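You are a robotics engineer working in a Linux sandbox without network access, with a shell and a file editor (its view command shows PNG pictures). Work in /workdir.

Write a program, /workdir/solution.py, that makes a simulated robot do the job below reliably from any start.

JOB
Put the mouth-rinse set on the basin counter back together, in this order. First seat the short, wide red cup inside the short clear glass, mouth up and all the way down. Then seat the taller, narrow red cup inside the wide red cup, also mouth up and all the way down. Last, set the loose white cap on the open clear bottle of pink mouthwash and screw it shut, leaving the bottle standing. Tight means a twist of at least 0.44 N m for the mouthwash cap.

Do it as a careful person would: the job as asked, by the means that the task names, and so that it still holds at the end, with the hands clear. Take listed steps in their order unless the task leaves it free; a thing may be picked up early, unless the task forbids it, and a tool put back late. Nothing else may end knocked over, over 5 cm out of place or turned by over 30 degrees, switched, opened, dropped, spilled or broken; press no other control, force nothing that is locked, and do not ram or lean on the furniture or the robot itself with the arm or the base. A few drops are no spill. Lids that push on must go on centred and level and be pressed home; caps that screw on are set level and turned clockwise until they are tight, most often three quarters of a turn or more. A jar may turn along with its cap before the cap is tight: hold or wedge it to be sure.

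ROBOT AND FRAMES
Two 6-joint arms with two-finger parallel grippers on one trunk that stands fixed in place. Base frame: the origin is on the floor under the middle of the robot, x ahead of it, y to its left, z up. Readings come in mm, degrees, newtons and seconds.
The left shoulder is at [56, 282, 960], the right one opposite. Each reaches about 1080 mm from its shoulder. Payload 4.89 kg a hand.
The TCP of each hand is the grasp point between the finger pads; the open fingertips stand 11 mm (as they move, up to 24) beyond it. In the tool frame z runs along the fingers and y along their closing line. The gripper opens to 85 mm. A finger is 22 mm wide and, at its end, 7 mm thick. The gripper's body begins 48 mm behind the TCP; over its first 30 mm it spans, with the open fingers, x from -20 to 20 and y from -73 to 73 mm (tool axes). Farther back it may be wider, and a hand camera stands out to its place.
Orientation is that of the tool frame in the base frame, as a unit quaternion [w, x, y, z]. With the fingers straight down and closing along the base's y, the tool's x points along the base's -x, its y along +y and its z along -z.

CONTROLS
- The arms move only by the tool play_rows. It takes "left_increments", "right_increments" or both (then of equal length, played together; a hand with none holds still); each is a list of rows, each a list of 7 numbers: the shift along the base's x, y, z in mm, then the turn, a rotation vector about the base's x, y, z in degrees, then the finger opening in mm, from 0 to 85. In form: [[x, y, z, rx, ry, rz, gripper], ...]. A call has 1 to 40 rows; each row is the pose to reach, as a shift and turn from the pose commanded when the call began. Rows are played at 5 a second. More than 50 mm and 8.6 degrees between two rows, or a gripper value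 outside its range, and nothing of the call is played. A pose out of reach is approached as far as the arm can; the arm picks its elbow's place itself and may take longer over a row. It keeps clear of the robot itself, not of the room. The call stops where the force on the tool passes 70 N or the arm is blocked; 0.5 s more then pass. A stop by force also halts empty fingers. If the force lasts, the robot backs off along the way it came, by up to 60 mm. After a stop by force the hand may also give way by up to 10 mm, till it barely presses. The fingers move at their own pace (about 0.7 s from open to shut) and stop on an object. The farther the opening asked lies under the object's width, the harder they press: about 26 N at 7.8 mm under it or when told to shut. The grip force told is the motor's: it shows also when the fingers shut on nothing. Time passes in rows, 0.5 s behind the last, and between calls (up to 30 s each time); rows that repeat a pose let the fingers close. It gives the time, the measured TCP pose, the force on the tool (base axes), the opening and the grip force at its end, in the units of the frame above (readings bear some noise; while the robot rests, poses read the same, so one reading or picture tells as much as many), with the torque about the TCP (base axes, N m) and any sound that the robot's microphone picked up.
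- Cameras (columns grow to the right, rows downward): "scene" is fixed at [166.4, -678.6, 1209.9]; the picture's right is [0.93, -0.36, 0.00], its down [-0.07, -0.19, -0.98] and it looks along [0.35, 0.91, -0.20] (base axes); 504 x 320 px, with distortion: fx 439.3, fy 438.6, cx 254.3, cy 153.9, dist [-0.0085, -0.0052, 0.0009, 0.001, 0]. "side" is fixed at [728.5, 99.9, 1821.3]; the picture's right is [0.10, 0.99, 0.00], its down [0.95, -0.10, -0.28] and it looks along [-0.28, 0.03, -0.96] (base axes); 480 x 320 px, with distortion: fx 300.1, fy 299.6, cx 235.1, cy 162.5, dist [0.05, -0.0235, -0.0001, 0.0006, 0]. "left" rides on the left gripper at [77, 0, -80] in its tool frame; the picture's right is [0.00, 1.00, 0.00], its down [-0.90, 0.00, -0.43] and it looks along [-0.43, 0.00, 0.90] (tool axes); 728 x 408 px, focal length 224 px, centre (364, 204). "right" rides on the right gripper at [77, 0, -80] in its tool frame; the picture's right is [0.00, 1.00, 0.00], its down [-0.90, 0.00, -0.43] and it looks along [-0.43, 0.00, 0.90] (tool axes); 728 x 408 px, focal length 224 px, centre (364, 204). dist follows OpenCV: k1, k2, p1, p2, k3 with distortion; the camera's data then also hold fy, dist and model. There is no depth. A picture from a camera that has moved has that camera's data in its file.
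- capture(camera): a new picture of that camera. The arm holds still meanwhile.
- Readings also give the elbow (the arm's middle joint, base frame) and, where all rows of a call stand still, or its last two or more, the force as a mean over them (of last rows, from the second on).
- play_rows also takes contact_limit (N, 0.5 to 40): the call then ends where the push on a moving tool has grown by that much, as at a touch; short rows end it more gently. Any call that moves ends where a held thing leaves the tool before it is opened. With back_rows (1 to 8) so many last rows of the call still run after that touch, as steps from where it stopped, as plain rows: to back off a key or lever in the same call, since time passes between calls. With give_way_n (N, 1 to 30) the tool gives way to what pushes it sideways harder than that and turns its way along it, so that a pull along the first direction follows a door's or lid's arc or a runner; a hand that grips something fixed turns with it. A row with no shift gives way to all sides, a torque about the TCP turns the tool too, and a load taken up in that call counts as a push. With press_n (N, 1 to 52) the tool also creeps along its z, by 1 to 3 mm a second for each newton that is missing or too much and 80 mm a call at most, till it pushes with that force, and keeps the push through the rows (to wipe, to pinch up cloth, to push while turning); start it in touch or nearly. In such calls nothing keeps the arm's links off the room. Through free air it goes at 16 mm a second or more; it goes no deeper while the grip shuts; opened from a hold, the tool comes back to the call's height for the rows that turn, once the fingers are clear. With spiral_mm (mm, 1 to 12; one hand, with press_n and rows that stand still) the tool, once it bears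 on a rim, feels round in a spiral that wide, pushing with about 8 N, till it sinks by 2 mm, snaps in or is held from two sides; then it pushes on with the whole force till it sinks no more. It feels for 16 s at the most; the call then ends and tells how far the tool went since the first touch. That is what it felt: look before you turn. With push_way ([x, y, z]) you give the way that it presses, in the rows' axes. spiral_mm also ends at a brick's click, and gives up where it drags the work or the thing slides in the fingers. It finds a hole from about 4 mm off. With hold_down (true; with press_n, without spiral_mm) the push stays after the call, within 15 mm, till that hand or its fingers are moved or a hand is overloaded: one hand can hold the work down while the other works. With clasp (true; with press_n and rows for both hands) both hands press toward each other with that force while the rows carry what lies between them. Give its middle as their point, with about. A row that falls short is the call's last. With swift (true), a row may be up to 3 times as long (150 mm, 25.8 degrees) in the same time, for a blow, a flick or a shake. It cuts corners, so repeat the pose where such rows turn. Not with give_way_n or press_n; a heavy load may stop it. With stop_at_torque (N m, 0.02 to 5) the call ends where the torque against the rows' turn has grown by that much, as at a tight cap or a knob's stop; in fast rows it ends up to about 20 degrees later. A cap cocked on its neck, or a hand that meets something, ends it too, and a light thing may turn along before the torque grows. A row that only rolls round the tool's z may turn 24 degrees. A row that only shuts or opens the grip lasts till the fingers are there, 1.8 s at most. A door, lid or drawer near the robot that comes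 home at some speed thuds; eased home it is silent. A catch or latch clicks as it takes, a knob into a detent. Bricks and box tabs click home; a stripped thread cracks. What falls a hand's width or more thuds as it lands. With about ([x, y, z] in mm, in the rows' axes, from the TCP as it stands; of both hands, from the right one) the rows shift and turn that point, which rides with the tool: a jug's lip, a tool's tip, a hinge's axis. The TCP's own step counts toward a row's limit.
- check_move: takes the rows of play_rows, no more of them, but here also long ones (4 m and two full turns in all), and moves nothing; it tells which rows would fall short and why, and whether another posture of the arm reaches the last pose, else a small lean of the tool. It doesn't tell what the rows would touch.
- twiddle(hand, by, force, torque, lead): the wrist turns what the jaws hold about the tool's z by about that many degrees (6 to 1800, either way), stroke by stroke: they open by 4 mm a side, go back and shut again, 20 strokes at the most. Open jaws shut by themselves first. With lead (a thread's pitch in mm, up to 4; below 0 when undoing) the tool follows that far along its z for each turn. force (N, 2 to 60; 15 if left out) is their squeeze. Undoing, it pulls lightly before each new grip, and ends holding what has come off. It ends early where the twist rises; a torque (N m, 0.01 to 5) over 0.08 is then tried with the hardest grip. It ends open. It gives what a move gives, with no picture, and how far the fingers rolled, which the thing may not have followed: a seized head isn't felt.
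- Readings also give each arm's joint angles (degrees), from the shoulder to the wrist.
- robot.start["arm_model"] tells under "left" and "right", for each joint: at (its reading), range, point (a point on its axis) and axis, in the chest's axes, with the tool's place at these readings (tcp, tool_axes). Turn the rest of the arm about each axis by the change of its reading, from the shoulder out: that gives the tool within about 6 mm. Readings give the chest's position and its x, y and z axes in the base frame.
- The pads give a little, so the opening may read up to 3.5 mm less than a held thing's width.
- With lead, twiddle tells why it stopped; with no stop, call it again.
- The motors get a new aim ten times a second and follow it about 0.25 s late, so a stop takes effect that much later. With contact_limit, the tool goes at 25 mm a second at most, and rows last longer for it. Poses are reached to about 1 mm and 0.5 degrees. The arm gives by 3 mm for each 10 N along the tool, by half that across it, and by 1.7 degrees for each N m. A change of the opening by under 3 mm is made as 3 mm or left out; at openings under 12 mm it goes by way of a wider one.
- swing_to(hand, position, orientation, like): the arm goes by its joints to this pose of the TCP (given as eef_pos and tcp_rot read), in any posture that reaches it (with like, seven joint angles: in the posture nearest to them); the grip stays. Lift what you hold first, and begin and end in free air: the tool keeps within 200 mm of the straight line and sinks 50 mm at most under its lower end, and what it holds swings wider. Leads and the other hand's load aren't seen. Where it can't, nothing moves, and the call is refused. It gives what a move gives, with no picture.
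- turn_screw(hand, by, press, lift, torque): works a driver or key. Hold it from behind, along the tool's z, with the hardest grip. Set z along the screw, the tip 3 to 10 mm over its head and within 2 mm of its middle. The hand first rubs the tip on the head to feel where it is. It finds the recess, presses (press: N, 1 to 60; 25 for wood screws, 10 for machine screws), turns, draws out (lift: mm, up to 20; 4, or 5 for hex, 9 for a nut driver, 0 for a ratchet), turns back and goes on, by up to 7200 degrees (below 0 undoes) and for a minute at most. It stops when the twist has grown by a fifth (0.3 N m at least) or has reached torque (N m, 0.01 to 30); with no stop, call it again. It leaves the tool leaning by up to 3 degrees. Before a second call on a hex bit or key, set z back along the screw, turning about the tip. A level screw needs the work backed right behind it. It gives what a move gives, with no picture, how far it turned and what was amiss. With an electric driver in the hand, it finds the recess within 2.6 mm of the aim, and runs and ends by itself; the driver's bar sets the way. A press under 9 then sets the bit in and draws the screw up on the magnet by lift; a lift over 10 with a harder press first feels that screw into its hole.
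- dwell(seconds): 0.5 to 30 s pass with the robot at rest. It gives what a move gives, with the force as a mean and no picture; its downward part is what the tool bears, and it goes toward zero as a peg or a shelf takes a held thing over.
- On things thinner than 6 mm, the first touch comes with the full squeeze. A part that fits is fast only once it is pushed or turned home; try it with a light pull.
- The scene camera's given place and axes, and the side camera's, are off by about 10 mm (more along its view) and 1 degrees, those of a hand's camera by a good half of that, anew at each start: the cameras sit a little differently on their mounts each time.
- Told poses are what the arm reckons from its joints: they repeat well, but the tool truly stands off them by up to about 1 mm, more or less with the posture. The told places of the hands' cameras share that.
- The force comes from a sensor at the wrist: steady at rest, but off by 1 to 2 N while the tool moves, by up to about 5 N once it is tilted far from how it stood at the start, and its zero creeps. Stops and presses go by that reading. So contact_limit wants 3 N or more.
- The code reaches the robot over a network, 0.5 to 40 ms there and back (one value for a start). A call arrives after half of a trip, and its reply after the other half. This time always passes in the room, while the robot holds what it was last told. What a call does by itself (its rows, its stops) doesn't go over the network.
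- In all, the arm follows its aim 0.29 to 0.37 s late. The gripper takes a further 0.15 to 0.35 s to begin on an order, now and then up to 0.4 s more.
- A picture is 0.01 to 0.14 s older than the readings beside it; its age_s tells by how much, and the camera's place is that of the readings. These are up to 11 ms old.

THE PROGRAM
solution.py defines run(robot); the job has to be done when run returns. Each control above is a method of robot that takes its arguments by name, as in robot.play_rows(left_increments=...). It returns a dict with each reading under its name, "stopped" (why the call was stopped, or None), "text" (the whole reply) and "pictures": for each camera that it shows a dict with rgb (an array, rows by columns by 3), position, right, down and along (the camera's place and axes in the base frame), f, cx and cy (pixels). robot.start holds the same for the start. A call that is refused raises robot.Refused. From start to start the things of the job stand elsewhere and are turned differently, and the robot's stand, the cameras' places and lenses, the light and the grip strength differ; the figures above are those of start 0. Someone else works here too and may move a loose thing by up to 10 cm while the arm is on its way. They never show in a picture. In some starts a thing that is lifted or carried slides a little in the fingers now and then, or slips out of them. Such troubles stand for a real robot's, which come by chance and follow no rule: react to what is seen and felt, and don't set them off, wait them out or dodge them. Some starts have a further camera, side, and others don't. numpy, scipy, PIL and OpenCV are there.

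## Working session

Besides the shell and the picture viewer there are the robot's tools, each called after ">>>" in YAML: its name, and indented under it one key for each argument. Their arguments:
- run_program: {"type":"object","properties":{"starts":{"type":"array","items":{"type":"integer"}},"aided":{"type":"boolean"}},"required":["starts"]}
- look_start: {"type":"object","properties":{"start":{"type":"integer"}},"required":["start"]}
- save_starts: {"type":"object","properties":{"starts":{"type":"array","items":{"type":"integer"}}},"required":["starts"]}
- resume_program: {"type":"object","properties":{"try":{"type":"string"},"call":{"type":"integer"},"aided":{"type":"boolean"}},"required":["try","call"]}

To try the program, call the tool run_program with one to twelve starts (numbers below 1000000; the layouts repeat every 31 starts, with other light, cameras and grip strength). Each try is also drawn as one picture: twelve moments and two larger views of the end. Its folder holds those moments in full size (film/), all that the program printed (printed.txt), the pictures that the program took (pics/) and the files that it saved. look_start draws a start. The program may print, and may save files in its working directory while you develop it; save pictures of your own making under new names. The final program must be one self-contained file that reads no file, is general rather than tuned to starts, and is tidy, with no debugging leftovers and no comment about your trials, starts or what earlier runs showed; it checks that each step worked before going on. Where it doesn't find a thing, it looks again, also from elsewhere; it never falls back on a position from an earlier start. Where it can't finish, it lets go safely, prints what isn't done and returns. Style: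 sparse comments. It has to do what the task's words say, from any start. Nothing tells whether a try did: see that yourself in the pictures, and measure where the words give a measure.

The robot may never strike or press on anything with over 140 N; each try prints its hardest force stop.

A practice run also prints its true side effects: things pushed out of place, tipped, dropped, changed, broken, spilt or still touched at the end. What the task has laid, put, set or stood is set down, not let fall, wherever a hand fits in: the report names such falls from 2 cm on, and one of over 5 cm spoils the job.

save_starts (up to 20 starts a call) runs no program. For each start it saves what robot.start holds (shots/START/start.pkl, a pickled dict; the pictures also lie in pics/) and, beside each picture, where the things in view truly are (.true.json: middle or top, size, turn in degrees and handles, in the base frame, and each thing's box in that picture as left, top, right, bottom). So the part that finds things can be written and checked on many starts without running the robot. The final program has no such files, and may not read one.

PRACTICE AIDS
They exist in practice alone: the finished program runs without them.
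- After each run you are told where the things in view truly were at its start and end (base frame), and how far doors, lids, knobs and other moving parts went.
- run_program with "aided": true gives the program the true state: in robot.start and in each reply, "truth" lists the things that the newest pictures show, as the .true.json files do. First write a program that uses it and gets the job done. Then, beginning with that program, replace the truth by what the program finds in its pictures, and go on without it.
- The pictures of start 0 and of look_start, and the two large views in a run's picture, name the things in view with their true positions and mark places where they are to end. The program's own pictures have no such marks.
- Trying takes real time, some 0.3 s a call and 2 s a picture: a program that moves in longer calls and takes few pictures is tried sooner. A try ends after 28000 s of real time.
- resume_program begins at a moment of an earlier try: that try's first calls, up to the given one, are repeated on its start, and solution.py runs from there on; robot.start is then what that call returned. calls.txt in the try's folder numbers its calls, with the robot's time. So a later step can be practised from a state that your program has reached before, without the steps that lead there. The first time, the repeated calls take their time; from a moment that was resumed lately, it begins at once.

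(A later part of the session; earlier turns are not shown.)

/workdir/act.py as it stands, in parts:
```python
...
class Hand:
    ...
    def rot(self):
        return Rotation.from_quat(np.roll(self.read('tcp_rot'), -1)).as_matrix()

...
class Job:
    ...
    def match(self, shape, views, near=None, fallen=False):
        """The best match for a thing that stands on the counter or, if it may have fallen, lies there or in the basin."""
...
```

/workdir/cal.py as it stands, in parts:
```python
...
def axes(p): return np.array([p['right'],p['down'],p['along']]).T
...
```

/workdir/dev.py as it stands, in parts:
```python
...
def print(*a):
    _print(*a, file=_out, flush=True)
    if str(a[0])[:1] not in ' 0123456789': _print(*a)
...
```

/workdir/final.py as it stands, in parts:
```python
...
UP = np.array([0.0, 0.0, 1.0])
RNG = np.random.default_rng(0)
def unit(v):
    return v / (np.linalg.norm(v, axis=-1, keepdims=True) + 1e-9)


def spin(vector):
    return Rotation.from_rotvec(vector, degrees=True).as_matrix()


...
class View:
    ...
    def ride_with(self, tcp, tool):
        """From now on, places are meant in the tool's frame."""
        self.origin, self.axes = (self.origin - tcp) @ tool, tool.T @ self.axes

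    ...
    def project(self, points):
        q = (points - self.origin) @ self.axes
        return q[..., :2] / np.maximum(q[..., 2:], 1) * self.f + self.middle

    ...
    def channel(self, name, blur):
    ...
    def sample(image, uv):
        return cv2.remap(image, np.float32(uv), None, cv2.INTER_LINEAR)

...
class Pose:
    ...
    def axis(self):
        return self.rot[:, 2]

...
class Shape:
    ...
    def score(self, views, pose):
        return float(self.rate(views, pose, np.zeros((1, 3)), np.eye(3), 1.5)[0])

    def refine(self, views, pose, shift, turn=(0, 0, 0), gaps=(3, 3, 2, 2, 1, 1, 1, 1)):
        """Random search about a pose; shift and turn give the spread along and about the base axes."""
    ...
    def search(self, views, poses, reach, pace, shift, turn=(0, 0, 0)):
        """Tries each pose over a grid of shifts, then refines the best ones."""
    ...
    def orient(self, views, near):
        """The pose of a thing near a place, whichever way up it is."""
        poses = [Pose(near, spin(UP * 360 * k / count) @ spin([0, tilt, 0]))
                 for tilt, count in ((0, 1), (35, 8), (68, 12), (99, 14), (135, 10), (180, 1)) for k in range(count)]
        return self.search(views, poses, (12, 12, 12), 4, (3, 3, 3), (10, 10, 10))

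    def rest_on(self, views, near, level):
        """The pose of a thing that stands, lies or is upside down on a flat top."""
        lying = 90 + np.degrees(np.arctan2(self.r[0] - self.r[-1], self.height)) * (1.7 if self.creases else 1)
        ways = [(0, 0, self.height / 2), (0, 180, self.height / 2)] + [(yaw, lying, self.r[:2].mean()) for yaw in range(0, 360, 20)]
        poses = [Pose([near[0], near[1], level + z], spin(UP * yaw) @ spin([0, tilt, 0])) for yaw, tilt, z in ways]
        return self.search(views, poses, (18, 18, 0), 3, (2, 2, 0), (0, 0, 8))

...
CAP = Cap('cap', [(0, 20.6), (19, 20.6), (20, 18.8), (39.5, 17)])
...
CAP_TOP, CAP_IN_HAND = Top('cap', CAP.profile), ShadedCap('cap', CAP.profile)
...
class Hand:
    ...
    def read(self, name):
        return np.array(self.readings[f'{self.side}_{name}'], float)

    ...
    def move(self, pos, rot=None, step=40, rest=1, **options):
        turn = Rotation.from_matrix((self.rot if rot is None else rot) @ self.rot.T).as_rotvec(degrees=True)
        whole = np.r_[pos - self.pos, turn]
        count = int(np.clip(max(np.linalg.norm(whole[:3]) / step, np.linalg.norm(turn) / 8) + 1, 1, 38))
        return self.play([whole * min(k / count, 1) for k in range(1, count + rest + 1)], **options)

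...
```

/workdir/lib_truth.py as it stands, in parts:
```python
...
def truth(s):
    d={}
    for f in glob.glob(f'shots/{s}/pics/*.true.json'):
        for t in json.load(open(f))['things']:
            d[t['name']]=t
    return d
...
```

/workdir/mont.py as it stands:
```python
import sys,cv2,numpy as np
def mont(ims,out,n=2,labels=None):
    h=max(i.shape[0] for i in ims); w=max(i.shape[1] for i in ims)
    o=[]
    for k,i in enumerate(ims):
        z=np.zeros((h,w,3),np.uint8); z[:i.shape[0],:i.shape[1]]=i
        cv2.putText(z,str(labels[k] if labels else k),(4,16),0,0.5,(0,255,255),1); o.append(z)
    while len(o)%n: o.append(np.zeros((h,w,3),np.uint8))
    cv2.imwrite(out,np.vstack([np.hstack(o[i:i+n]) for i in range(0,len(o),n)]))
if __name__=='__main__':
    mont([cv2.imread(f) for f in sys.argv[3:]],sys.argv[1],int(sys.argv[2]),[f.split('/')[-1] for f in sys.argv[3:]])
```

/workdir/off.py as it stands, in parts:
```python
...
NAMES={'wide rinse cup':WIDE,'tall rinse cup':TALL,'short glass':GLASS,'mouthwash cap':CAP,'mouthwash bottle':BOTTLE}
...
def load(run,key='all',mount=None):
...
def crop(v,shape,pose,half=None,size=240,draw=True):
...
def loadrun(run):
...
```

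```bash
cd /workdir && sed -n '/DROPPED/,$p' runs/026_start62/dev.txt | sed -n 8,16p | cut -c1-200; sed -n 112,124p runs/026_start62/calls.txt | cut -c1-260; cat > t17.py <<'E'
import sys
from off import *
import itertools, final
for run,idx in [('026_start63',(55,67,79,91)),('026_start72',(39,50,62,74,86)),('026_start62',(38,49)),('026_start78',(40,44)),('026_start64',(41,)),('026_start70',(40,)),('026_start73',(42,))]:
    V=loadrun(run)
    for i in idx:
        vs=[v for v in V[max(0,i-4):i] if v.tag.endswith('inspect')]
        t=vs[-1].truth['mouthwash cap']; c=np.array(t['centre'])
        look=np.mean([v.origin+v.axes[:,2]*((v.origin[2]-c[2])/-v.axes[2,2]) for v in vs],0)
        if np.linalg.norm((look-c)[:2])<80:
            p=CAP.rest_on(vs,c,824) if c[2]>835 else CAP.orient(vs,c)
            q=CAP.refine(vs,Pose(p.centre,p.rot@spin([180,0,0])),(2,2,2),(6,6,6))
            print(run,i,len(vs),'true',c,t['tilt'],'fit',p.centre-c,round(p.tilt),round(p.score,2),p.axis,'flip',q.centre-c,round(q.tilt),round(q.score,2),{k:v for k,v in t.items() if k in('yaw','axes','up')})
        else:
            j=final.Job.__new__(final.Job); j.level=824; j.things={}
            p=j.match(final.CAP,vs,look,True); print(run,i,len(vs),'elsewhere',look,p.centre,round(p.tilt),round(p.score,2),c)
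E
python3 t17.py
```

```text
   [118] r [398.4, 162.1, 856.9] F [-1.2, -1.7, 1.3] Tz 0.19 op 41.1 85.2 row 17 (right hand): the force on the tool changed by as much as
209s [120] #38  put_down ! 
209s [120] #38 stand_up ! cap [398.3 148.8 849.8] t23 s0.00 err [  1.3 -15.2   5.8] t180
Looking again, since the arm falls short.
223s [129] #41 capped False cap [398.3 148.8 849.8] t23 s0.00 err [  1.3 -15.2   5.8] t180
256s [148] #49  inspect True cap [396.  162.4 843.5] t180 s0.44 err [-1.  -1.6 -0.5] t180
256s [148] #49 find  cap [396.  162.4 843.5] t180 s0.44 err [-1.  -1.6 -0.5] t180
   [150] r [391.5, 162.5, 849.0] F [0.7, 0.7, 0.1] Tz -0.07 op 61.2 85.2 
   [155] r [402.7, 151.5, 850.3] F [-1.7, -3.7, 0.6] Tz -0.22 op 41.7 85.2 row 19 (right hand): the force on the tool changed by as much as
112 188.9 s play_rows
113 190.7 s play_rows
114 192.8 s play_rows
115 197.9 s play_rows
116 200.3 s play_rows
117 202.0 s play_rows
118 205.8 s play_rows
119 207.7 s play_rows
120 209.1 s play_rows
121 210.8 s play_rows
122 213.8 s play_rows
123 216.2 s play_rows
124 217.9 s play_rows
026_start63 55 4 true [430. -64. 844.] 180 fit [-1.  -0.6 -0.2] 180 0.37 [ 0.  0. -1.] flip [-1.1 -0.3  4.6] 12 0.35 {'yaw': 112.0}
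026_start63 67 4 true [430. -64. 844.] 180 fit [-0.8  0.1 -0.2] 180 0.37 [ 0. -0. -1.] flip [0.8 0.4 7.7] 20 0.35 {'yaw': 112.0}
026_start63 79 4 true [430. -64. 844.] 180 fit [-0.7  0.2 -0.2] 180 0.35 [ 0.  0. -1.] flip [-0.4 -1.   2.6] 12 0.35 {'yaw': 112.0}
026_start63 91 4 true [430. -64. 844.] 180 fit [-0.7 -0.  -0.2] 180 0.36 [ 0. -0. -1.] flip [-0.4 -0.9  4.9] 14 0.35 {'yaw': 112.0}
026_start72 39 2 true [621. 284. 722.] 103 fit [-1.1 -1.8 -1.6] 69 0.55 [-0.8 -0.4  0.4] flip [ 0.1 -1.1 -0.3] 100 0.55 {'yaw': -63.0}
026_start72 50 4 elsewhere [ 613.6 -294.3  722. ] [ 666.3 -303.1  655.2] 173 0.32 [621. 284. 722.]
026_start72 62 4 elsewhere [ 625.6 -303.4  722. ] [ 661.6 -304.1  672.3] 158 0.33 [621. 284. 722.]
026_start72 74 4 elsewhere [ 623.2 -299.   722. ] [ 665.3 -303.5  660.5] 40 0.32 [621. 284. 722.]
026_start72 86 4 elsewhere [ 631.7 -304.7  722. ] [ 667.4 -303.8  666.3] 88 0.31 [621. 284. 722.]
026_start62 38 2 true [682. 323. 726.] 113 fit [ 0.8  0.3 -0.1] 66 0.54 [0.4 0.8 0.4] flip [ 0.7 -0.5  0.3] 114 0.55 {'yaw': -100.0}
026_start62 49 4 true [397. 164. 844.] 180 fit [-1.  -1.6 -0.2] 180 0.44 [ 0.  0. -1.] flip [ 1.2 -0.8  2.5] 7 0.45 {'yaw': 110.0}
026_start78 40 2 true [615. 253. 716.] 138 fit [ 2.4  0.7 -0. ] 40 0.58 [-0.1  0.6  0.8] flip [ 0.3 -1.4 -0.4] 133 0.57 {'yaw': -166.0}
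026_start78 44 4 true [353.  98. 844.] 180 fit [-0.8 -1.1 -0.2] 180 0.44 [ 0.  0. -1.] flip [ 1.6 -0.3  3.4] 11 0.41 {'yaw': -18.0}
026_start64 41 4 true [446. 212. 844.] 180 fit [-0.6  0.  -0.2] 180 0.39 [ 0.  0. -1.] flip [0.5 0.5 4.7] 6 0.37 {'yaw': 120.0}
026_start70 40 3 true [669. 194. 716.] 144 fit [-1.1  0.9 -0.9] 139 0.6 [-0.5  0.5 -0.8] flip [1.5 0.2 0.4] 33 0.58 {'yaw': 30.0}
026_start73 42 4 elsewhere [ 622.1 -312.4  845. ] [ 679.8 -309.3  693.2] 158 0.24 [350.  99. 845.]
```

```bash
cd /workdir && cat > t18.py <<'E'
from off import *
rows=[]
for run,i in [('026_start63',55),('026_start62',49),('026_start62',57),('026_start72',39),('026_start62',38),('026_start78',40),('026_start70',40)]:
    V=loadrun(run)
    vs=[v for v in V[max(0,i-4):i] if v.tag.endswith('inspect')]
    c=np.array(vs[-1].truth['mouthwash cap']['centre'])
    ims=[crop(v,CAP,Pose(c),size=180,draw=False) for v in vs]
    rows+=ims if len(ims)==2 else (ims+[ims[0]*0])[:4]
while len(rows)%8: rows.append(rows[0]*0)
cv2.imwrite('v/flip.png',np.vstack([np.hstack(rows[k:k+8]) for k in range(0,len(rows),8)]))
E
python3 t18.py
```

```text
(no output)
```

View /workdir/v/flip.png

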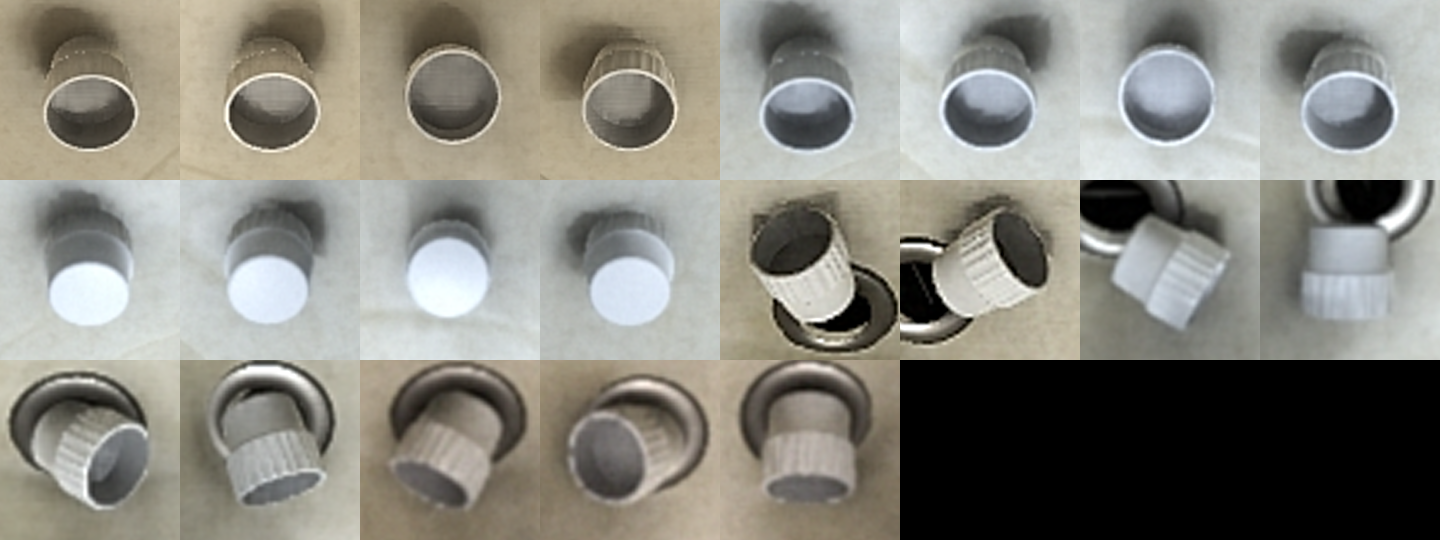

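```bash
cd /workdir && cat > t19.py <<'E'
from off import *
import final,pickle,os,glob,re
cases=[]
if not os.path.exists('flip.pkl'):
  for d in sorted(glob.glob('runs/02[0136]_*')):
    run=d[5:]
    if not os.path.exists(d+'/log.pkl'): continue
    idx=[int(m) for m in re.findall(r'#(\d+) +inspect \w+ cap',open(d+'/dev.txt').read())]
    if not idx: continue
    V=loadrun(run)
    for i in idx:
        vs=[v for v in V[max(0,i-4):i] if v.tag.endswith('inspect')]
        if not vs: continue
        t=vs[-1].truth['mouthwash cap']; c=np.array(t['centre'])
        look=np.mean([v.origin+v.axes[:,2]*((v.origin[2]-c[2])/-v.axes[2,2]) for v in vs],0)
        if np.linalg.norm((look-c)[:2])<80 and c[2]>600:
            for v in vs: v.cache={}
            cases.append((run,i,vs,c,t['tilt']))
  pickle.dump(cases,open('flip.pkl','wb'))
cases=pickle.load(open('flip.pkl','rb'))
def hollow(vs,p):
    out=[]
    for s in (-1,1):
        tot=w=0
        for v in vs:
            f=s*p.axis@unit(v.origin-p.centre)
            if f>0.1:
                ring=lambda r:v.sample(v.channel('light',0.5),v.project(p.centre+(r*CAP.AROUND+s*19.75*UP)@p.rot.T)[None])[0]
                tot+=f*(np.mean([ring(r) for r in (8,12,14)])-np.median(ring(34))); w+=f
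        out.append(tot/w if w else np.nan)
    return np.array(out).round(2)
for run,i,vs,c,tilt in cases:
    p=CAP.rest_on(vs,c,824) if 835<c[2]<850 else CAP.orient(vs,c)
    S=CAP_IN_HAND
    a=S.refine(vs,p,(1,1,1),(4,4,4),(2,1,1,1,1,1)); b=S.refine(vs,Pose(p.centre,p.rot@spin([180,0,0])),(1,1,1),(4,4,4),(2,1,1,1,1,1))
    o=S.orient(vs,c)
    print(run,i,len(vs),c[2],'true',tilt,'fit',round(p.tilt),round(p.score,2),'| shaded',round(a.tilt),round(a.score,2),'flip',round(b.tilt),round(b.score,2),'| orient',round(o.tilt),round(o.score,2),'| mouth/top %5.2f %5.2f'%tuple(hollow(vs,p)))
E
python3 t19.py
```

```text
021_start7 51 2 724.0 true 172 fit 32 0.56 | shaded 32 0.78 flip 152 0.7 | orient 35 0.81 | mouth/top   nan -0.24
021_start7 56 2 719.0 true 68 fit 68 0.63 | shaded 68 0.82 flip 108 0.73 | orient 161 0.82 | mouth/top -0.06  0.29
021_start7 60 4 844.0 true 0 fit 0 0.53 | shaded 1 0.73 flip 167 0.62 | orient 1 0.74 | mouth/top   nan  0.21
023_start31 41 4 844.0 true 0 fit 0 0.48 | shaded 0 0.76 flip 163 0.63 | orient 0 0.76 | mouth/top   nan  0.19
023_start34 40 2 716.0 true 140 fit 133 0.6 | shaded 133 0.91 flip 35 0.88 | orient 134 0.91 | mouth/top -0.39   nan
023_start34 44 4 844.0 true 99 fit 99 0.49 | shaded 97 0.69 flip 76 0.63 | orient 149 0.66 | mouth/top -0.96   nan
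023_start34 59 4 844.0 true 180 fit 180 0.43 | shaded 179 0.75 flip 7 0.77 | orient 7 0.77 | mouth/top -0.51   nan
023_start34 63 4 844.0 true 99 fit 99 0.52 | shaded 98 0.78 flip 81 0.64 | orient 98 0.78 | mouth/top -0.63 -0.33
023_start34 67 4 844.0 true 0 fit 0 0.53 | shaded 0 0.76 flip 168 0.6 | orient 1 0.76 | mouth/top   nan  0.21
023_start39 41 3 717.0 true 128 fit 125 0.66 | shaded 127 0.91 flip 52 0.86 | orient 127 0.91 | mouth/top -0.21   nan
023_start39 49 3 717.0 true 128 fit 126 0.65 | shaded 127 0.91 flip 51 0.87 | orient 127 0.91 | mouth/top -0.18   nan
023_start39 57 3 717.0 true 128 fit 126 0.63 | shaded 127 0.92 flip 52 0.87 | orient 128 0.92 | mouth/top -0.18   nan
023_start39 65 3 717.0 true 128 fit 126 0.66 | shaded 128 0.9 flip 51 0.86 | orient 128 0.91 | mouth/top -0.18   nan
023_start39 73 3 717.0 true 128 fit 124 0.63 | shaded 126 0.91 flip 51 0.87 | orient 125 0.9 | mouth/top -0.21   nan
023_start39 77 4 844.0 true 180 fit 180 0.47 | shaded 179 0.79 flip 7 0.77 | orient 179 0.79 | mouth/top -0.45   nan
023_start39 81 4 844.0 true 100 fit 99 0.49 | shaded 99 0.77 flip 81 0.66 | orient 99 0.77 | mouth/top -0.20 -0.41
023_start39 85 4 844.0 true 0 fit 0 0.48 | shaded 0 0.79 flip 171 0.66 | orient 0 0.79 | mouth/top   nan  0.16
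023_start40 55 4 844.0 true 0 fit 0 0.44 | shaded 2 0.74 flip 166 0.59 | orient 1 0.74 | mouth/top   nan  0.14
023_start41 42 4 844.0 true 99 fit 99 0.48 | shaded 99 0.78 flip 78 0.69 | orient 98 0.78 | mouth/top -0.72 -0.03
023_start41 46 4 844.0 true 0 fit 0 0.48 | shaded 1 0.74 flip 165 0.61 | orient 1 0.74 | mouth/top   nan  0.21
023_start45 52 4 844.0 true 99 fit 99 0.44 | shaded 99 0.7 flip 72 0.62 | orient 157 0.67 | mouth/top -0.70  0.11
023_start45 62 4 844.0 true 0 fit 0 0.48 | shaded 1 0.74 flip 169 0.6 | orient 1 0.74 | mouth/top   nan  0.18
023_start50 67 4 844.0 true 99 fit 99 0.42 | shaded 99 0.72 flip 78 0.71 | orient 161 0.73 | mouth/top -0.54   nan
023_start50 82 4 844.0 true 0 fit 0 0.52 | shaded 1 0.73 flip 168 0.6 | orient 1 0.73 | mouth/top   nan  0.21
026_start62 38 2 726.0 true 113 fit 66 0.53 | shaded 67 0.77 flip 114 0.8 | orient 113 0.78 | mouth/top  0.12 -0.01
026_start62 49 4 844.0 true 180 fit 180 0.44 | shaded 178 0.76 flip 6 0.76 | orient 180 0.76 | mouth/top -0.48   nan
026_start62 53 4 844.0 true 99 fit 99 0.52 | shaded 98 0.72 flip 81 0.61 | orient 98 0.73 | mouth/top   nan -0.55
026_start62 57 4 844.0 true 0 fit 0 0.45 | shaded 1 0.7 flip 166 0.61 | orient 1 0.71 | mouth/top   nan  0.18
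026_start63 55 4 844.0 true 180 fit 180 0.37 | shaded 179 0.77 flip 7 0.78 | orient 8 0.78 | mouth/top -0.53   nan
026_start63 67 4 844.0 true 180 fit 180 0.37 | shaded 179 0.78 flip 7 0.79 | orient 7 0.79 | mouth/top -0.53   nan
026_start63 79 4 844.0 true 180 fit 180 0.36 | shaded 178 0.77 flip 7 0.79 | orient 6 0.79 | mouth/top -0.52   nan
026_start63 91 4 844.0 true 180 fit 180 0.36 | shaded 179 0.76 flip 7 0.79 | orient 7 0.79 | mouth/top -0.52   nan
026_start64 41 4 844.0 true 180 fit 180 0.39 | shaded 178 0.75 flip 6 0.74 | orient 179 0.75 | mouth/top -0.50   nan
026_start64 45 4 844.0 true 99 fit 99 0.52 | shaded 98 0.71 flip 74 0.6 | orient 97 0.74 | mouth/top   nan -0.49
026_start64 49 4 844.0 true 0 fit 0 0.49 | shaded 1 0.71 flip 162 0.62 | orient 1 0.71 | mouth/top   nan  0.18
026_start65 42 4 844.0 true 0 fit 0 0.51 | shaded 1 0.74 flip 168 0.59 | orient 0 0.74 | mouth/top   nan  0.22
026_start68 41 4 844.0 true 0 fit 0 0.48 | shaded 1 0.74 flip 163 0.63 | orient 1 0.74 | mouth/top   nan  0.16
026_start70 40 3 716.0 true 144 fit 138 0.6 | shaded 139 0.88 flip 34 0.87 | orient 139 0.88 | mouth/top -0.27   nan
026_start70 44 4 844.0 true 99 fit 99 0.51 | shaded 98 0.74 flip 80 0.6 | orient 98 0.75 | mouth/top   nan -0.54
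026_start70 48 4 844.0 true 0 fit 0 0.5 | shaded 0 0.72 flip 169 0.59 | orient 1 0.72 | mouth/top   nan  0.20
026_start72 39 2 722.0 true 103 fit 68 0.54 | shaded 71 0.85 flip 100 0.84 | orient 71 0.85 | mouth/top   nan -1.02
026_start76 40 4 844.0 true 0 fit 0 0.54 | shaded 1 0.76 flip 169 0.61 | orient 2 0.76 | mouth/top   nan  0.20
026_start78 40 2 716.0 true 138 fit 41 0.59 | shaded 44 0.85 flip 135 0.88 | orient 135 0.88 | mouth/top   nan -0.32
026_start78 44 4 844.0 true 180 fit 180 0.44 | shaded 179 0.74 flip 7 0.75 | orient 7 0.75 | mouth/top -0.49   nan
026_start78 48 4 844.0 true 99 fit 99 0.54 | shaded 98 0.74 flip 80 0.63 | orient 98 0.74 | mouth/top   nan -0.54
026_start78 52 4 844.0 true 0 fit 0 0.51 | shaded 1 0.73 flip 162 0.62 | orient 1 0.73 | mouth/top   nan  0.19
```

```bash
cd /workdir && python3 stats.py 021 022 026 | grep "^('" ; cat final.py > solution.py; cat >> solution.py <<'E'

def run(robot):
    np.set_printoptions(precision=1, suppress=True)
    job = Job(robot); h = job.right; h.grip = h.opening
    print(h.pos, h.rot.round(2).tolist(), h.read('joint angles'), h.model['range'])
    print(robot.check_move(right_increments=[[0,0,k*20,0,0,0,60] for k in range(1,7)])['text'])
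    h.move(h.pos + 100 * UP, step=25); print(h.readings['text'])
E
```

```text
('survey', 'wide cup') 26 score min 0.74 med 0.83 xy med 1.3 max 2.2 z -1.7..0.8 tilt max 0.0
('survey', 'tall cup') 26 score min 0.81 med 0.89 xy med 1.0 max 2.3 z -1.7..0.8 tilt max 0.0
('survey', 'cap') 26 score min 0.59 med 0.76 xy med 1.2 max 2.5 z -1.7..0.8 tilt max 0.0
('survey', 'glass') 26 score min 0.58 med 0.69 xy med 1.1 max 2.4 z -2.2..0.3 tilt max 0.0
('survey', 'bottle') 26 score min 0.54 med 0.60 xy med 1.6 max 4.3 z -1.2..1.3 tilt max 0.0
('in_place', 'wide cup') 56 score min 0.74 med 0.84 xy med 1.1 max 2.1 z -1.7..0.8 tilt max 0.0
('inspect', 'wide cup') 4 score min 0.72 med 0.77 xy med 1.1 max 1.3 z -1.0..0.3 tilt max 0.0
('follow', 'cup') 52 score min 0.00 med 0.00 xy med 0.8 max 7.2 z -16.5..0.5 tilt max 2.0
('in_place', 'glass') 52 score min 0.56 med 0.81 xy med 1.3 max 2.5 z -2.2..0.3 tilt max 0.0
('seated', 'glass') 75 score min 0.46 med 0.61 xy med 1.2 max 2.3 z -2.2..0.3 tilt max 0.0
('in_place', 'tall cup') 55 score min 0.75 med 0.86 xy med 1.3 max 1.9 z -1.7..0.8 tilt max 0.0
('measure_bottle', 'bottle') 34 score min 0.49 med 0.55 xy med 0.7 max 1.9 z -1.8..1.4 tilt max 0.0
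('in_place', 'cap') 68 score min 0.50 med 0.82 xy med 1.0 max 2.0 z -1.7..0.8 tilt max 0.0
('follow', 'cap') 47 score min 0.00 med 0.00 xy med 1.0 max 2.2 z -3.0..1.4 tilt max 2.0
('capped', 'cap') 69 score min 0.44 med 0.50 xy med 0.8 max 1.8 z -3.1..-0.1 tilt max 3.0
('inspect', 'cap') 21 score min 0.39 med 0.52 xy med 1.0 max 3.1 z -1.2..14.9 tilt max 180.0
('inspect', 'tall cup') 3 score min 0.86 med 0.89 xy med 0.8 max 1.2 z -1.0..-0.8 tilt max 0.0
```

>>> resume_program:
  try: "runs/026_start62"
  call: 119
  aided: true

```text
start 62: the program ran to its end; ended at 209 s after 2 calls; force stops 0; side effects: mouthwash/cap tipped; picture: runs/027_start62/film.png
truly, at the start (base frame, mm): wide rinse cup middle [457.0, 0.0, 849.0], turned -113.0 degrees; cup glass top [669.0, 32.0, 829.0], turned -151.0 degrees; tall rinse cup middle [370.0, -20.0, 858.0], turned 135.0 degrees; rinse cup top [457.0, 0.0, 828.0], turned -113.0 degrees; mouthwash bottle middle [780.0, 21.0, 922.0], turned -90.0 degrees; mouthwash cap middle [400.0, 150.0, 844.0], turned -90.0 degrees; sprayer head middle [417.0, 671.0, 1083.0], turned -128.0 degrees; faucet lever middle [790.0, 325.0, 928.0], turned to -0.0 degrees (shut 0.0, open 28.0); face wash pump middle [833.0, 120.0, 1021.0], slid to -0.0 (shut 0.0, open 8.0); foam soap pump middle [823.0, -165.0, 980.0], slid to -0.0 (shut 0.0, open 7.0); bathroom cleaner trigger middle [434.0, 691.0, 1075.0], turned to -0.0 degrees (shut 0.0, open 20.0); face wash pump collar middle [837.0, 119.0, 989.0], turned -18.0 degrees
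truly, at the end (base frame, mm): wide rinse cup middle [669.0, 32.0, 854.0], turned -112.0 degrees; cup glass top [669.0, 32.0, 829.0], turned -151.0 degrees; tall rinse cup middle [668.0, 32.0, 867.0], turned 134.0 degrees; rinse cup top [669.0, 32.0, 833.0], turned -112.0 degrees; mouthwash bottle middle [780.0, 21.0, 922.0], turned -90.0 degrees; mouthwash cap middle [397.0, 164.0, 844.0], turned 110.0 degrees; towel ring top [296.0, 691.0, 1147.0], turned -90.0 degrees; short glass middle [669.0, 32.0, 857.0], turned -151.0 degrees; sprayer head middle [417.0, 671.0, 1083.0], turned -128.0 degrees; ribbed fingertip towel middle [299.0, 691.0, 1071.0], its own corners [[227.0, 695.0, 980.0], [368.0, 690.0, 986.0], [367.0, 703.0, 985.0], [225.0, 701.0, 984.0]], 12% lying open; bathroom cleaner trigger middle [434.0, 691.0, 1075.0], turned to -0.0 degrees (shut 0.0, open 20.0); faucet lever middle [790.0, 325.0, 928.0], turned to -0.0 degrees (shut 0.0, open 28.0); faucet temperature swivel middle [807.0, 325.0, 899.0], turned to -0.0 degrees (shut -45.0, open 45.0); face wash bottle middle [837.0, 119.0, 905.0], turned -18.0 degrees; face wash pump collar middle [837.0, 119.0, 989.0], turned -18.0 degrees; face wash pump middle [833.0, 120.0, 1021.0], slid to -0.0 (shut 0.0, open 8.0)
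truly, parts that move: faucet lever turns from 0 (shut) to 28 (open) degrees: -0 at the start, -0 to -0 on the way, -0 at the end; face wash pump slides from 0 (shut) to 8 (open) mm: -0 at the start, -0 to -0 on the way, -0 at the end; foam soap pump slides from 0 (shut) to 7 (open) mm: -0 at the start, -0 to -0 on the way, -0 at the end; bathroom cleaner trigger turns from 0 (shut) to 20 (open) degrees: -0 at the start, -0 to -0 on the way, -0 at the end; faucet temperature swivel turns from -45 (shut) to 45 (open) degrees: -0 at the start, -0 to -0 on the way, -0 at the end; drain lift rod slides from 0 (shut) to 22 (open) mm: -0 at the start, -0 to -0 on the way, -0 at the end; hand soap pump slides from 0 (shut) to 14 (open) mm: -0 at the start, -0 to -0 on the way, -0 at the end; lotion pump slides from 0 (shut) to 8 (open) mm: -0 at the start, -0 to -0 on the way, -0 at the end
[398.6 161.9 856.9] [[-0.01, -1.0, -0.01], [-0.47, 0.01, -0.88], [0.88, 0.0, -0.47]] [ 57.9  75.2   0.   16.8  33.8 117.4 -16. ] [[-170.0, 170.0], [-95.0, 112.0], [0.0, 0.0], [2.0, 164.0], [-66.0, 273.0], [-170.0, 170.0], [-175.0, 175.0]]
right hand would fall short: row 4, 5, 6 (row 4: joint 3 at its end (1 is at the shoulder); short by 11.0 mm and 0.0 degrees; no clear posture reaches the last pose from here; it does with the tool turned by [0.0, -14.0, 26.0] degrees about the base axes)
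time: 209.1
left_eef_pos: [290.0, 419.9, 1309.7]
left_tcp_rot: [0.0, 0.001, 1.0, -0.001]
left_wrist_force: [0.0, -0.3, 0.5]
left_torque: [0.03, 0.0, 0.0]
left_opening: 85.2
left_grip_force: 0.1
left_joint angles: [-35.7, -32.4, 0.0, 85.9, 53.4, 89.9, -35.8]
left_elbow: [-121.0, 281.0, 1319.1]
right_eef_pos: [397.7, 161.1, 926.8]
right_tcp_rot: [-0.364, -0.604, 0.61, -0.361]
right_wrist_force: [-0.8, -1.5, -0.7]
right_torque: [0.05, -0.02, 0.07]
right_opening: 62.1
right_grip_force: 0.0
right_joint angles: [57.9, 77.7, 0.0, 1.1, 21.2, 117.4, -16.2]
right_elbow: [274.8, -65.1, 1050.0]
right hand out of reach, approached as far as the arm can: row 4 (row 4: joint 3 at its end (1 is at the shoulder); short by 11.0 mm and 0.0 degrees)
right joints allow a turn about the tool's z of: [190.0, -150.0]
chest position: [-0.0, -0.1, 959.9]
chest axes: [[1.0, 0.0, 0.0], [0.0, 1.0, 0.0], [0.0, 0.0, 1.0]]
```

```bash
cd /workdir && grep -H follow_load runs/02[126]_*/dev.txt | sed 's/  */ /g' | awk -F'err' '{split($2,a,/[][ ]+/); if (a[4]<-4||a[4]>4) print}' | cut -c1-200; grep -H "in_place.* cap " runs/02[126]_*/dev.txt | sed 's/  */ /g' | grep -e 's0.[0-6]' | cut -c1-170;  grep -H "in_place False" runs/02[126]_*/dev.txt | sed 's/  */ /g' | cut -c1-170
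```

```text
runs/026_start72/dev.txt:92s [61] #20 follow_load [-7.3 -0.4 54.6] t0 err [ 5.9 4.2 -16.5] t1
runs/026_start62/dev.txt:122s [79] #28 in_place True cap [399.1 149.2 843.5] t0 s0.50 err [-0.9 -0.8 -0.5] t0
runs/026_start62/dev.txt:361s [193] #61 in_place True cap [397.9 149.1 843.5] t0 s0.57 err [-1.1 -0.9 -0.5] t0
runs/021_start0/dev.txt:35s [21] #10 in_place False wide cup [456.4 -0.6 849.3] t0 s0.83 err [-66.6 -47.6 0.3] t0
runs/021_start4/dev.txt:36s [21] #10 in_place False wide cup [442.2 -39.1 848.5] t0 s0.81 err [ 1.2 -96.1 -0.5] t0
runs/021_start7/dev.txt:37s [21] #10 in_place False wide cup [402. 8.9 848.5] t0 s0.90 err [-32. -44.1 -0.5] t0
runs/022_start12/dev.txt:37s [21] #10 in_place False wide cup [419. 31.8 848. ] t0 s0.87 err [59. -0.2 -1. ] t0
runs/022_start17/dev.txt:79s [51] #18 in_place False tall cup [487.6 47. 857. ] t0 s0.89 err [ 62.6 -57. -1. ] t0
runs/022_start8/dev.txt:83s [54] #18 in_place False tall cup [523.7 -68.7 857.2] t0 s0.90 err [97.7 -8.7 -0.8] t0
runs/026_start63/dev.txt:76s [50] #18 in_place False tall cup [515.1 -37.4 857.1] t0 s0.93 err [ 62.1 -14.4 -0.9] t0
```

```bash
cd /workdir && sed -n '1,/DROPPED/p' runs/026_start72/dev.txt | sed 's/  */ /g' | cut -c1-170 | sed -n 8,24p; grep -h "in_place.* cap " runs/026_start62/dev.txt | cut -c1-120; python3 - <<'E'
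from off import *
V=loadrun('026_start72'); W=loadrun('026_start62')
print([(i,v.tag) for i,v in enumerate(V[:24])])
ims=[V[18].rgb,V[19].rgb,W[26].rgb,W[27].rgb]
cv2.imwrite('v/a.png',np.vstack([np.hstack(ims[:2]),np.hstack(ims[2:])])[...,::-1])
E
```

```text
 [33] r [639.3, -12.2, 881.8] F [-0.4, 0.7, 1.4] Tz 0.03 op 31.7 85.1 row 31 (right hand): the force on the tool changed by as much as
60s [35] #13 nest wide cup [639.7 -12.2 853.1] t0 s0.00 err [ 0.7 -0.2 -0.9] t0
75s [47] #16 seated True glass [639.3 -14.2 855.6] t0 s0.70 err [-0.7 -2.2 -1.4] t0
79s [51] #17 in_place True tall cup [556. -8.3 857.1] t0 s0.85 err [-0. -1.3 -0.9] t0
81s [53] #18 in_place True tall cup [555.5 -8.2 857.1] t0 s0.80 err [-0.5 -1.2 -0.9] t0
 [55] r [555.2, -8.3, 895.2] F [0.3, 0.4, 0.4] Tz 0.02 op 0.0 85.1 
85s [55] #18 reach_for tall cup [555.5 -8.2 857.1] t0 s0.80 err [-0.5 -1.2 -0.9] t0 | yaw -0 lean 0
92s [61] #20 follow_load [-7.3 -0.4 54.6] t0 err [ 5.9 4.2 -16.5] t1
92s [62] #21 in_place True glass [639.3 -12.1 855.6] t0 s0.68 err [-0.7 -0.1 -1.4] t0
 [65] r [633.7, -17.4, 907.9] F [-0.4, 0.8, -0.1] Tz 0.01 op 19.1 85.1 
107s [67] #21 nest tall cup [639.1 -12.3 853.3] t0 s0.00 err [ 5.1 3.7 -13.7] t0
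120s [78] #24 seated True glass [639.3 -12.9 855.6] t0 s0.69 err [-0.7 -0.9 -1.4] t0
132s [88] #28 measure_bottle bottle [728.6 -21. 920.2] t0 s0.51 err [ 0.6 -1. -1.8] t0
137s [92] #29 in_place True cap [399.7 149. 843.1] t0 s0.86 err [-0.3 -1. -0.9] t0
139s [94] #30 in_place True cap [399.4 148.7 843.1] t0 s0.84 err [-0.6 -1.3 -0.9] t0
 [96] r [399.0, 149.1, 849.5] F [0.2, 0.4, 0.8] Tz 0.01 op 66.0 85.1 
143s [96] #30 reach_for cap [399.4 148.7 843.1] t0 s0.84 err [-0.6 -1.3 -0.9] t0 | yaw 15 lean 0
122s [79] #28   in_place True cap [399.1 149.2 843.5] t0 s0.50 err [-0.9 -0.8 -0.5] t0
124s [81] #29   in_place True cap [399.6 149.1 843.5] t0 s0.71 err [-0.4 -0.9 -0.5] t0
361s [193] #61   in_place True cap [397.9 149.1 843.5] t0 s0.57 err [-1.1 -0.9 -0.5] t0
363s [195] #62   in_place True cap [398.1 149.  843.5] t0 s0.72 err [-0.9 -1.  -0.5] t0
[(0, 'survey'), (1, 'survey'), (2, 'survey'), (3, 'survey'), (4, 'survey'), (5, 'survey'), (6, 'survey'), (7, 'survey'), (8, 'reach_for/in_place'), (9, 'reach_for/in_place'), (10, 'nest'), (11, 'nest/follow_load'), (12, 'nest/in_place'), (13, 'seated'), (14, 'seated'), (15, 'seated'), (16, 'reach_for/in_place'), (17, 'reach_for/in_place'), (18, 'nest'), (19, 'nest/follow_load'), (20, 'nest/in_place'), (21, 'seated'), (22, 'seated'), (23, 'seated')]
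```

View /workdir/v/a.png

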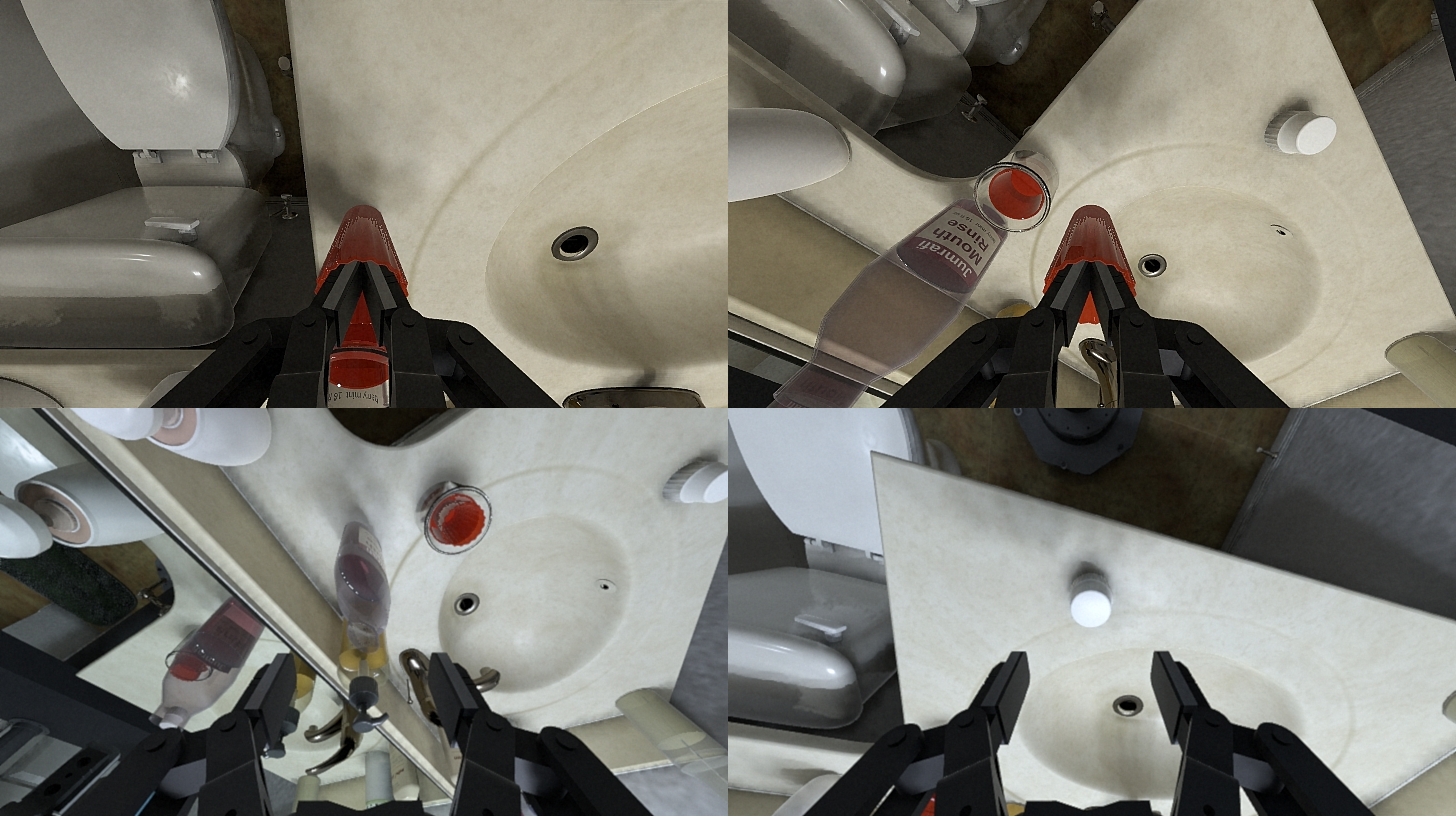

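```bash
cd /workdir && cat > t20.py <<'E'
from off import *
import glob,os,copy
data=[];caps=[]
for d in sorted(glob.glob('runs/02[1236]_*')):
    run=d[5:]
    V=loadrun(run)
    for i,v in enumerate(V):
        v.cache={}
        if v.tag.split('/')[-1]=='nest':
            nxt=[w for w in V[i+1:i+2] if w.tag.endswith('follow_load')]
            if nxt:
                for w in [v]+nxt: w.ride_with(w.tcp,w.tool)
                name=min(('wide rinse cup','tall rinse cup'),key=lambda n:np.linalg.norm(v.truth[n]['centre']-v.tcp))
                data.append((run,name,v,nxt[0],[(np.array(w.truth[name]['centre'])-w.tcp)@w.tool for w in (v,nxt[0])]))
        if v.tag.endswith('reach_for/in_place') and np.linalg.norm((v.truth['mouthwash cap']['centre']-v.tcp)[:2])<40:
            caps.append((run,i,v,np.array(v.truth['mouthwash cap']['centre'])))
pickle.dump((data,caps),open('hand2.pkl','wb'))
E
python3 t20.py; cat > t21.py <<'E'
from off import *
data,caps=pickle.load(open('hand2.pkl','rb'))
out=[]
for run,name,a,b,(ta,tb) in data:
    S=NAMES[name]; g=Pose(ta*[1,0,1],a.tool.T)
    for k in range(3):
        p=S.search([a],[g],(8,0,12),2,(1.5,.5,1.5)); q=S.search([b],[p],(8,0,12),2,(1.5,.5,1.5))
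        out.append((q.score-S.score([b],p),run,name[:4],p.centre-ta,round(p.score,2),round(S.score([a],g),2),q.centre-tb,round(q.score,2)))
out.sort(key=lambda o:-o[0])
print(len(out))
for o in out[:14]: print(round(o[0],3),*o[1:])
print(np.percentile([np.linalg.norm(o[3]) for o in out],[50,80,90,100]))
E
python3 t21.py
```

```text
216
0.232 026_start72 tall [  8.3  -1.5 -14.4] 0.5 0.29 [ 0.1 -1.3  1.6] 0.68
0.23 026_start72 tall [  8.2  -1.4 -14.3] 0.51 0.29 [ 0.  -1.3  1.7] 0.68
0.222 026_start72 tall [  8.1  -1.4 -14.2] 0.51 0.29 [ 0.1 -1.2  1.7] 0.68
0.091 021_start4 wide [ 1.1 -0.9 -2. ] 0.62 0.6 [ 0.4 -1.7 -2.7] 0.69
0.087 021_start4 wide [ 1.1 -0.9 -2.1] 0.62 0.6 [ 0.4 -1.7 -2.7] 0.69
0.085 021_start4 wide [ 1.1 -0.9 -2. ] 0.62 0.6 [ 0.4 -1.7 -2.7] 0.69
0.069 023_start33 wide [ 1.  -1.1 -1.4] 0.69 0.65 [ 0.5 -1.7  0. ] 0.67
0.068 021_start7 tall [ 1.9  0.2 -2.1] 0.75 0.62 [ 0.8 -0.3 -1.7] 0.68
0.067 023_start33 wide [ 1.  -1.1 -1.4] 0.69 0.65 [ 0.5 -1.7  0. ] 0.67
0.066 023_start33 wide [ 1.  -1.1 -1.4] 0.69 0.65 [ 0.5 -1.7 -0. ] 0.67
0.065 021_start7 tall [ 1.9  0.2 -2.2] 0.75 0.62 [ 0.7 -0.3 -1.7] 0.67
0.064 021_start7 tall [ 1.9  0.2 -2.1] 0.75 0.62 [ 0.8 -0.3 -1.8] 0.68
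0.063 026_start64 wide [ 1.1  0.4 -2.9] 0.64 0.42 [ 0.9  0.4 -2.7] 0.72
0.062 026_start62 wide [ 2.4 -1.4 -0.9] 0.74 0.39 [ 1.2 -1.3 -1. ] 0.77
[ 2.2  3.1  3.6 16.7]
```

```bash
cd /workdir && cat > t21.py <<'E'
from off import *
data,caps=pickle.load(open('hand2.pkl','rb'))
out=[]
for run,name,a,b,(ta,tb) in data:
    S=NAMES[name]
    for k in range(3):
        g=Pose(ta*[1,0,1]+RNG.normal(0,1,3)*[1,0,1],a.tool.T)
        p=S.search([a],[g],(4,0,4),2,(1.5,.5,1.5)); q=S.search([b],[p],(8,0,12),2,(1.5,.5,1.5))
        out.append((q.score-S.score([b],p),run,name[:4],p.centre-ta,round(p.score,2),round(S.score([a],g),2),q.centre-tb,round(q.score,2),np.linalg.norm(q.centre-p.centre)))
out.sort(key=lambda o:-o[0])
for o in out[:6]: print(round(o[0],3),*o[1:])
print('lowest first'); 
for o in sorted(out,key=lambda o:o[4])[:7]: print(round(o[0],3),*o[1:])
print('lowest second'); 
for o in sorted(out,key=lambda o:o[7])[:5]: print(round(o[0],3),*o[1:])
print('farthest'); 
for o in sorted(out,key=lambda o:-o[8])[:7]: print(round(o[0],3),*o[1:])
res=[]
for run,i,v,c in caps:
    if v.truth['mouthwash cap']['tilt']>5: continue
    p=CAP_TOP.search([v],[Pose(c)],(9,9,0),3,(2,2,0))
    far=[CAP_TOP.search([v],[Pose(c+spin(UP*a)@[r,0,0])],(9,9,0),3,(2,2,0)).score for a in range(0,360,45) for r in (30,45,70,100)]
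    res.append((round(p.score,2),round(max(far),2),run,i,round(CAP.search([v],[Pose(c)],(9,9,0),3,(2,2,0)).score,2)))
print(sorted(res)[:8]); print(sorted(res,key=lambda r:-r[1])[:8])
E
python3 t21.py
```

```text
0.091 021_start4 wide [ 1.1 -0.9 -2. ] 0.62 0.59 [ 0.4 -1.7 -2.7] 0.69 1.2146156020715375
0.087 021_start4 wide [ 1.1 -0.9 -2. ] 0.62 0.58 [ 0.4 -1.6 -2.7] 0.69 1.1394503064879271
0.086 021_start4 wide [ 1.1 -0.9 -2. ] 0.62 0.59 [ 0.4 -1.7 -2.7] 0.69 1.148446250255047
0.068 021_start7 tall [ 1.9  0.2 -2.1] 0.75 0.38 [ 0.8 -0.3 -1.8] 0.68 1.129748262978524
0.067 023_start33 wide [ 1.  -1.1 -1.4] 0.69 0.62 [ 0.5 -1.7  0. ] 0.67 1.4449061219292727
0.066 023_start33 wide [ 1.  -1.1 -1.4] 0.69 0.27 [ 0.5 -1.7  0.1] 0.67 1.4853311089209438
lowest first
0.053 026_start72 tall [ 1.2 -1.5  2.1] 0.54 0.21 [ 0.  -1.3  1.7] 0.68 0.7464766337539044
0.046 026_start72 tall [ 1.  -1.4  2.2] 0.56 0.03 [ 0.1 -1.3  1.6] 0.68 0.593779657915589
0.045 026_start72 tall [ 1.1 -1.5  2.2] 0.56 0.37 [ 0.1 -1.3  1.6] 0.68 0.6180717718669104
0.041 026_start72 wide [ 0.1 -1.6  2.3] 0.57 0.1 [-1.2 -1.1  3.2] 0.65 0.6092908575852731
0.041 026_start72 wide [ 0.1 -1.6  2.2] 0.57 0.13 [-1.2 -1.1  3.1] 0.65 0.6022721414806305
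0.041 026_start72 wide [ 0.  -1.6  2.3] 0.57 0.47 [-1.2 -1.1  3.2] 0.65 0.5517704994158734
0.024 026_start64 tall [ 1.7  0.1 -3.2] 0.58 0.32 [ 1.   0.7 -2.1] 0.61 1.5091467508989413
lowest second
0.024 026_start64 tall [ 1.7  0.1 -3.2] 0.58 0.32 [ 1.   0.7 -2.1] 0.61 1.5091467508989413
0.023 026_start64 tall [ 1.7  0.1 -3.2] 0.58 0.54 [ 1.   0.7 -2.1] 0.61 1.4842661870612284
0.022 026_start64 tall [ 1.7  0.1 -3.2] 0.58 0.25 [ 1.1  0.7 -2.3] 0.61 1.3110250479651175
0.041 026_start72 wide [ 0.1 -1.6  2.3] 0.57 0.1 [-1.2 -1.1  3.2] 0.65 0.6092908575852731
0.041 026_start72 wide [ 0.1 -1.6  2.2] 0.57 0.13 [-1.2 -1.1  3.1] 0.65 0.6022721414806305
farthest
0.044 022_start15 tall [ 0.2 -1.1  0.6] 0.66 0.63 [-1.5 -1.6  1.7] 0.7 1.8610114192173166
0.059 022_start18 tall [ 0.9 -0.6  2.4] 0.66 0.16 [-0.6 -0.5  3.5] 0.7 1.8310888269365426
0.058 022_start18 tall [ 0.9 -0.6  2.4] 0.66 0.31 [-0.5 -0.5  3.4] 0.7 1.7898014257742825
0.055 022_start18 tall [ 0.9 -0.6  2.5] 0.66 0.34 [-0.5 -0.5  3.4] 0.7 1.7104010154711495
0.044 022_start15 tall [ 0.1 -1.   0.8] 0.66 0.52 [-1.5 -1.6  1.7] 0.7 1.6467259544316504
0.021 026_start76 tall [ 3.1 -0.5 -2.8] 0.75 0.4 [ 2.6 -0.  -1.8] 0.75 1.6357282209500215
0.031 023_start50 wide [1.2 0.3 0.5] 0.64 0.44 [-0.3 -0.2  2.7] 0.68 1.6219270543946032
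[(0.51, 0.13, '026_start62', 27, 0.44), (0.58, 0.58, '026_start62', 60, 0.46), (0.71, 0.71, '026_start62', 61, 0.47), (0.72, 0.72, '026_start62', 28, 0.46), (0.73, 0.73, '022_start9', 28, 0.48), (0.74, 0.22, '021_start4', 42, 0.43), (0.74, 0.74, '021_start4', 41, 0.48), (0.75, 0.75, '026_start78', 56, 0.49)]
[(0.95, 0.95, '023_start39', 28, 0.44), (0.95, 0.95, '023_start39', 89, 0.43), (0.94, 0.94, '023_start33', 28, 0.44), (0.93, 0.93, '023_start40', 59, 0.39), (0.94, 0.92, '023_start39', 90, 0.4), (0.92, 0.92, '023_start40', 41, 0.43), (0.91, 0.91, '023_start39', 29, 0.41), (0.91, 0.91, '023_start45', 65, 0.43)]
```

>>> save_starts:
  starts: [93,94,95,96,97,98,99,100,101,102,103,104,105,106,107,108,109,110,111,112]

```text
shots/93: start.pkl, pics/000_scene.true.json, pics/000_right.true.json, pics/000_left.true.json, pics/000_side.true.json
shots/94: start.pkl, pics/000_scene.true.json, pics/000_right.true.json, pics/000_left.true.json, pics/000_side.true.json
shots/95: start.pkl, pics/000_scene.true.json, pics/000_right.true.json, pics/000_left.true.json, pics/000_side.true.json
shots/96: start.pkl, pics/000_scene.true.json, pics/000_right.true.json, pics/000_left.true.json, pics/000_side.true.json
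shots/97: start.pkl, pics/000_scene.true.json, pics/000_right.true.json, pics/000_left.true.json, pics/000_side.true.json
shots/98: start.pkl, pics/000_scene.true.json, pics/000_right.true.json, pics/000_left.true.json, pics/000_side.true.json
shots/99: start.pkl, pics/000_scene.true.json, pics/000_right.true.json, pics/000_left.true.json, pics/000_side.true.json
shots/100: start.pkl, pics/000_scene.true.json, pics/000_right.true.json, pics/000_left.true.json, pics/000_side.true.json
shots/101: start.pkl, pics/000_scene.true.json, pics/000_right.true.json, pics/000_left.true.json, pics/000_side.true.json
shots/102: start.pkl, pics/000_scene.true.json, pics/000_right.true.json, pics/000_left.true.json, pics/000_side.true.json
shots/103: start.pkl, pics/000_scene.true.json, pics/000_right.true.json, pics/000_left.true.json, pics/000_side.true.json
shots/104: start.pkl, pics/000_scene.true.json, pics/000_right.true.json, pics/000_left.true.json, pics/000_side.true.json
shots/105: start.pkl, pics/000_scene.true.json, pics/000_right.true.json, pics/000_left.true.json, pics/000_side.true.json
shots/106: start.pkl, pics/000_scene.true.json, pics/000_right.true.json, pics/000_left.true.json, pics/000_side.true.json
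shots/107: start.pkl, pics/000_scene.true.json, pics/000_right.true.json, pics/000_left.true.json, pics/000_side.true.json
shots/108: start.pkl, pics/000_scene.true.json, pics/000_right.true.json, pics/000_left.true.json, pics/000_side.true.json
shots/109: start.pkl, pics/000_scene.true.json, pics/000_right.true.json, pics/000_left.true.json, pics/000_side.true.json
shots/110: start.pkl, pics/000_scene.true.json, pics/000_right.true.json, pics/000_left.true.json, pics/000_side.true.json
shots/111: start.pkl, pics/000_scene.true.json, pics/000_right.true.json, pics/000_left.true.json, pics/000_side.true.json
shots/112: start.pkl, pics/000_scene.true.json, pics/000_right.true.json, pics/000_left.true.json, pics/000_side.true.json
```

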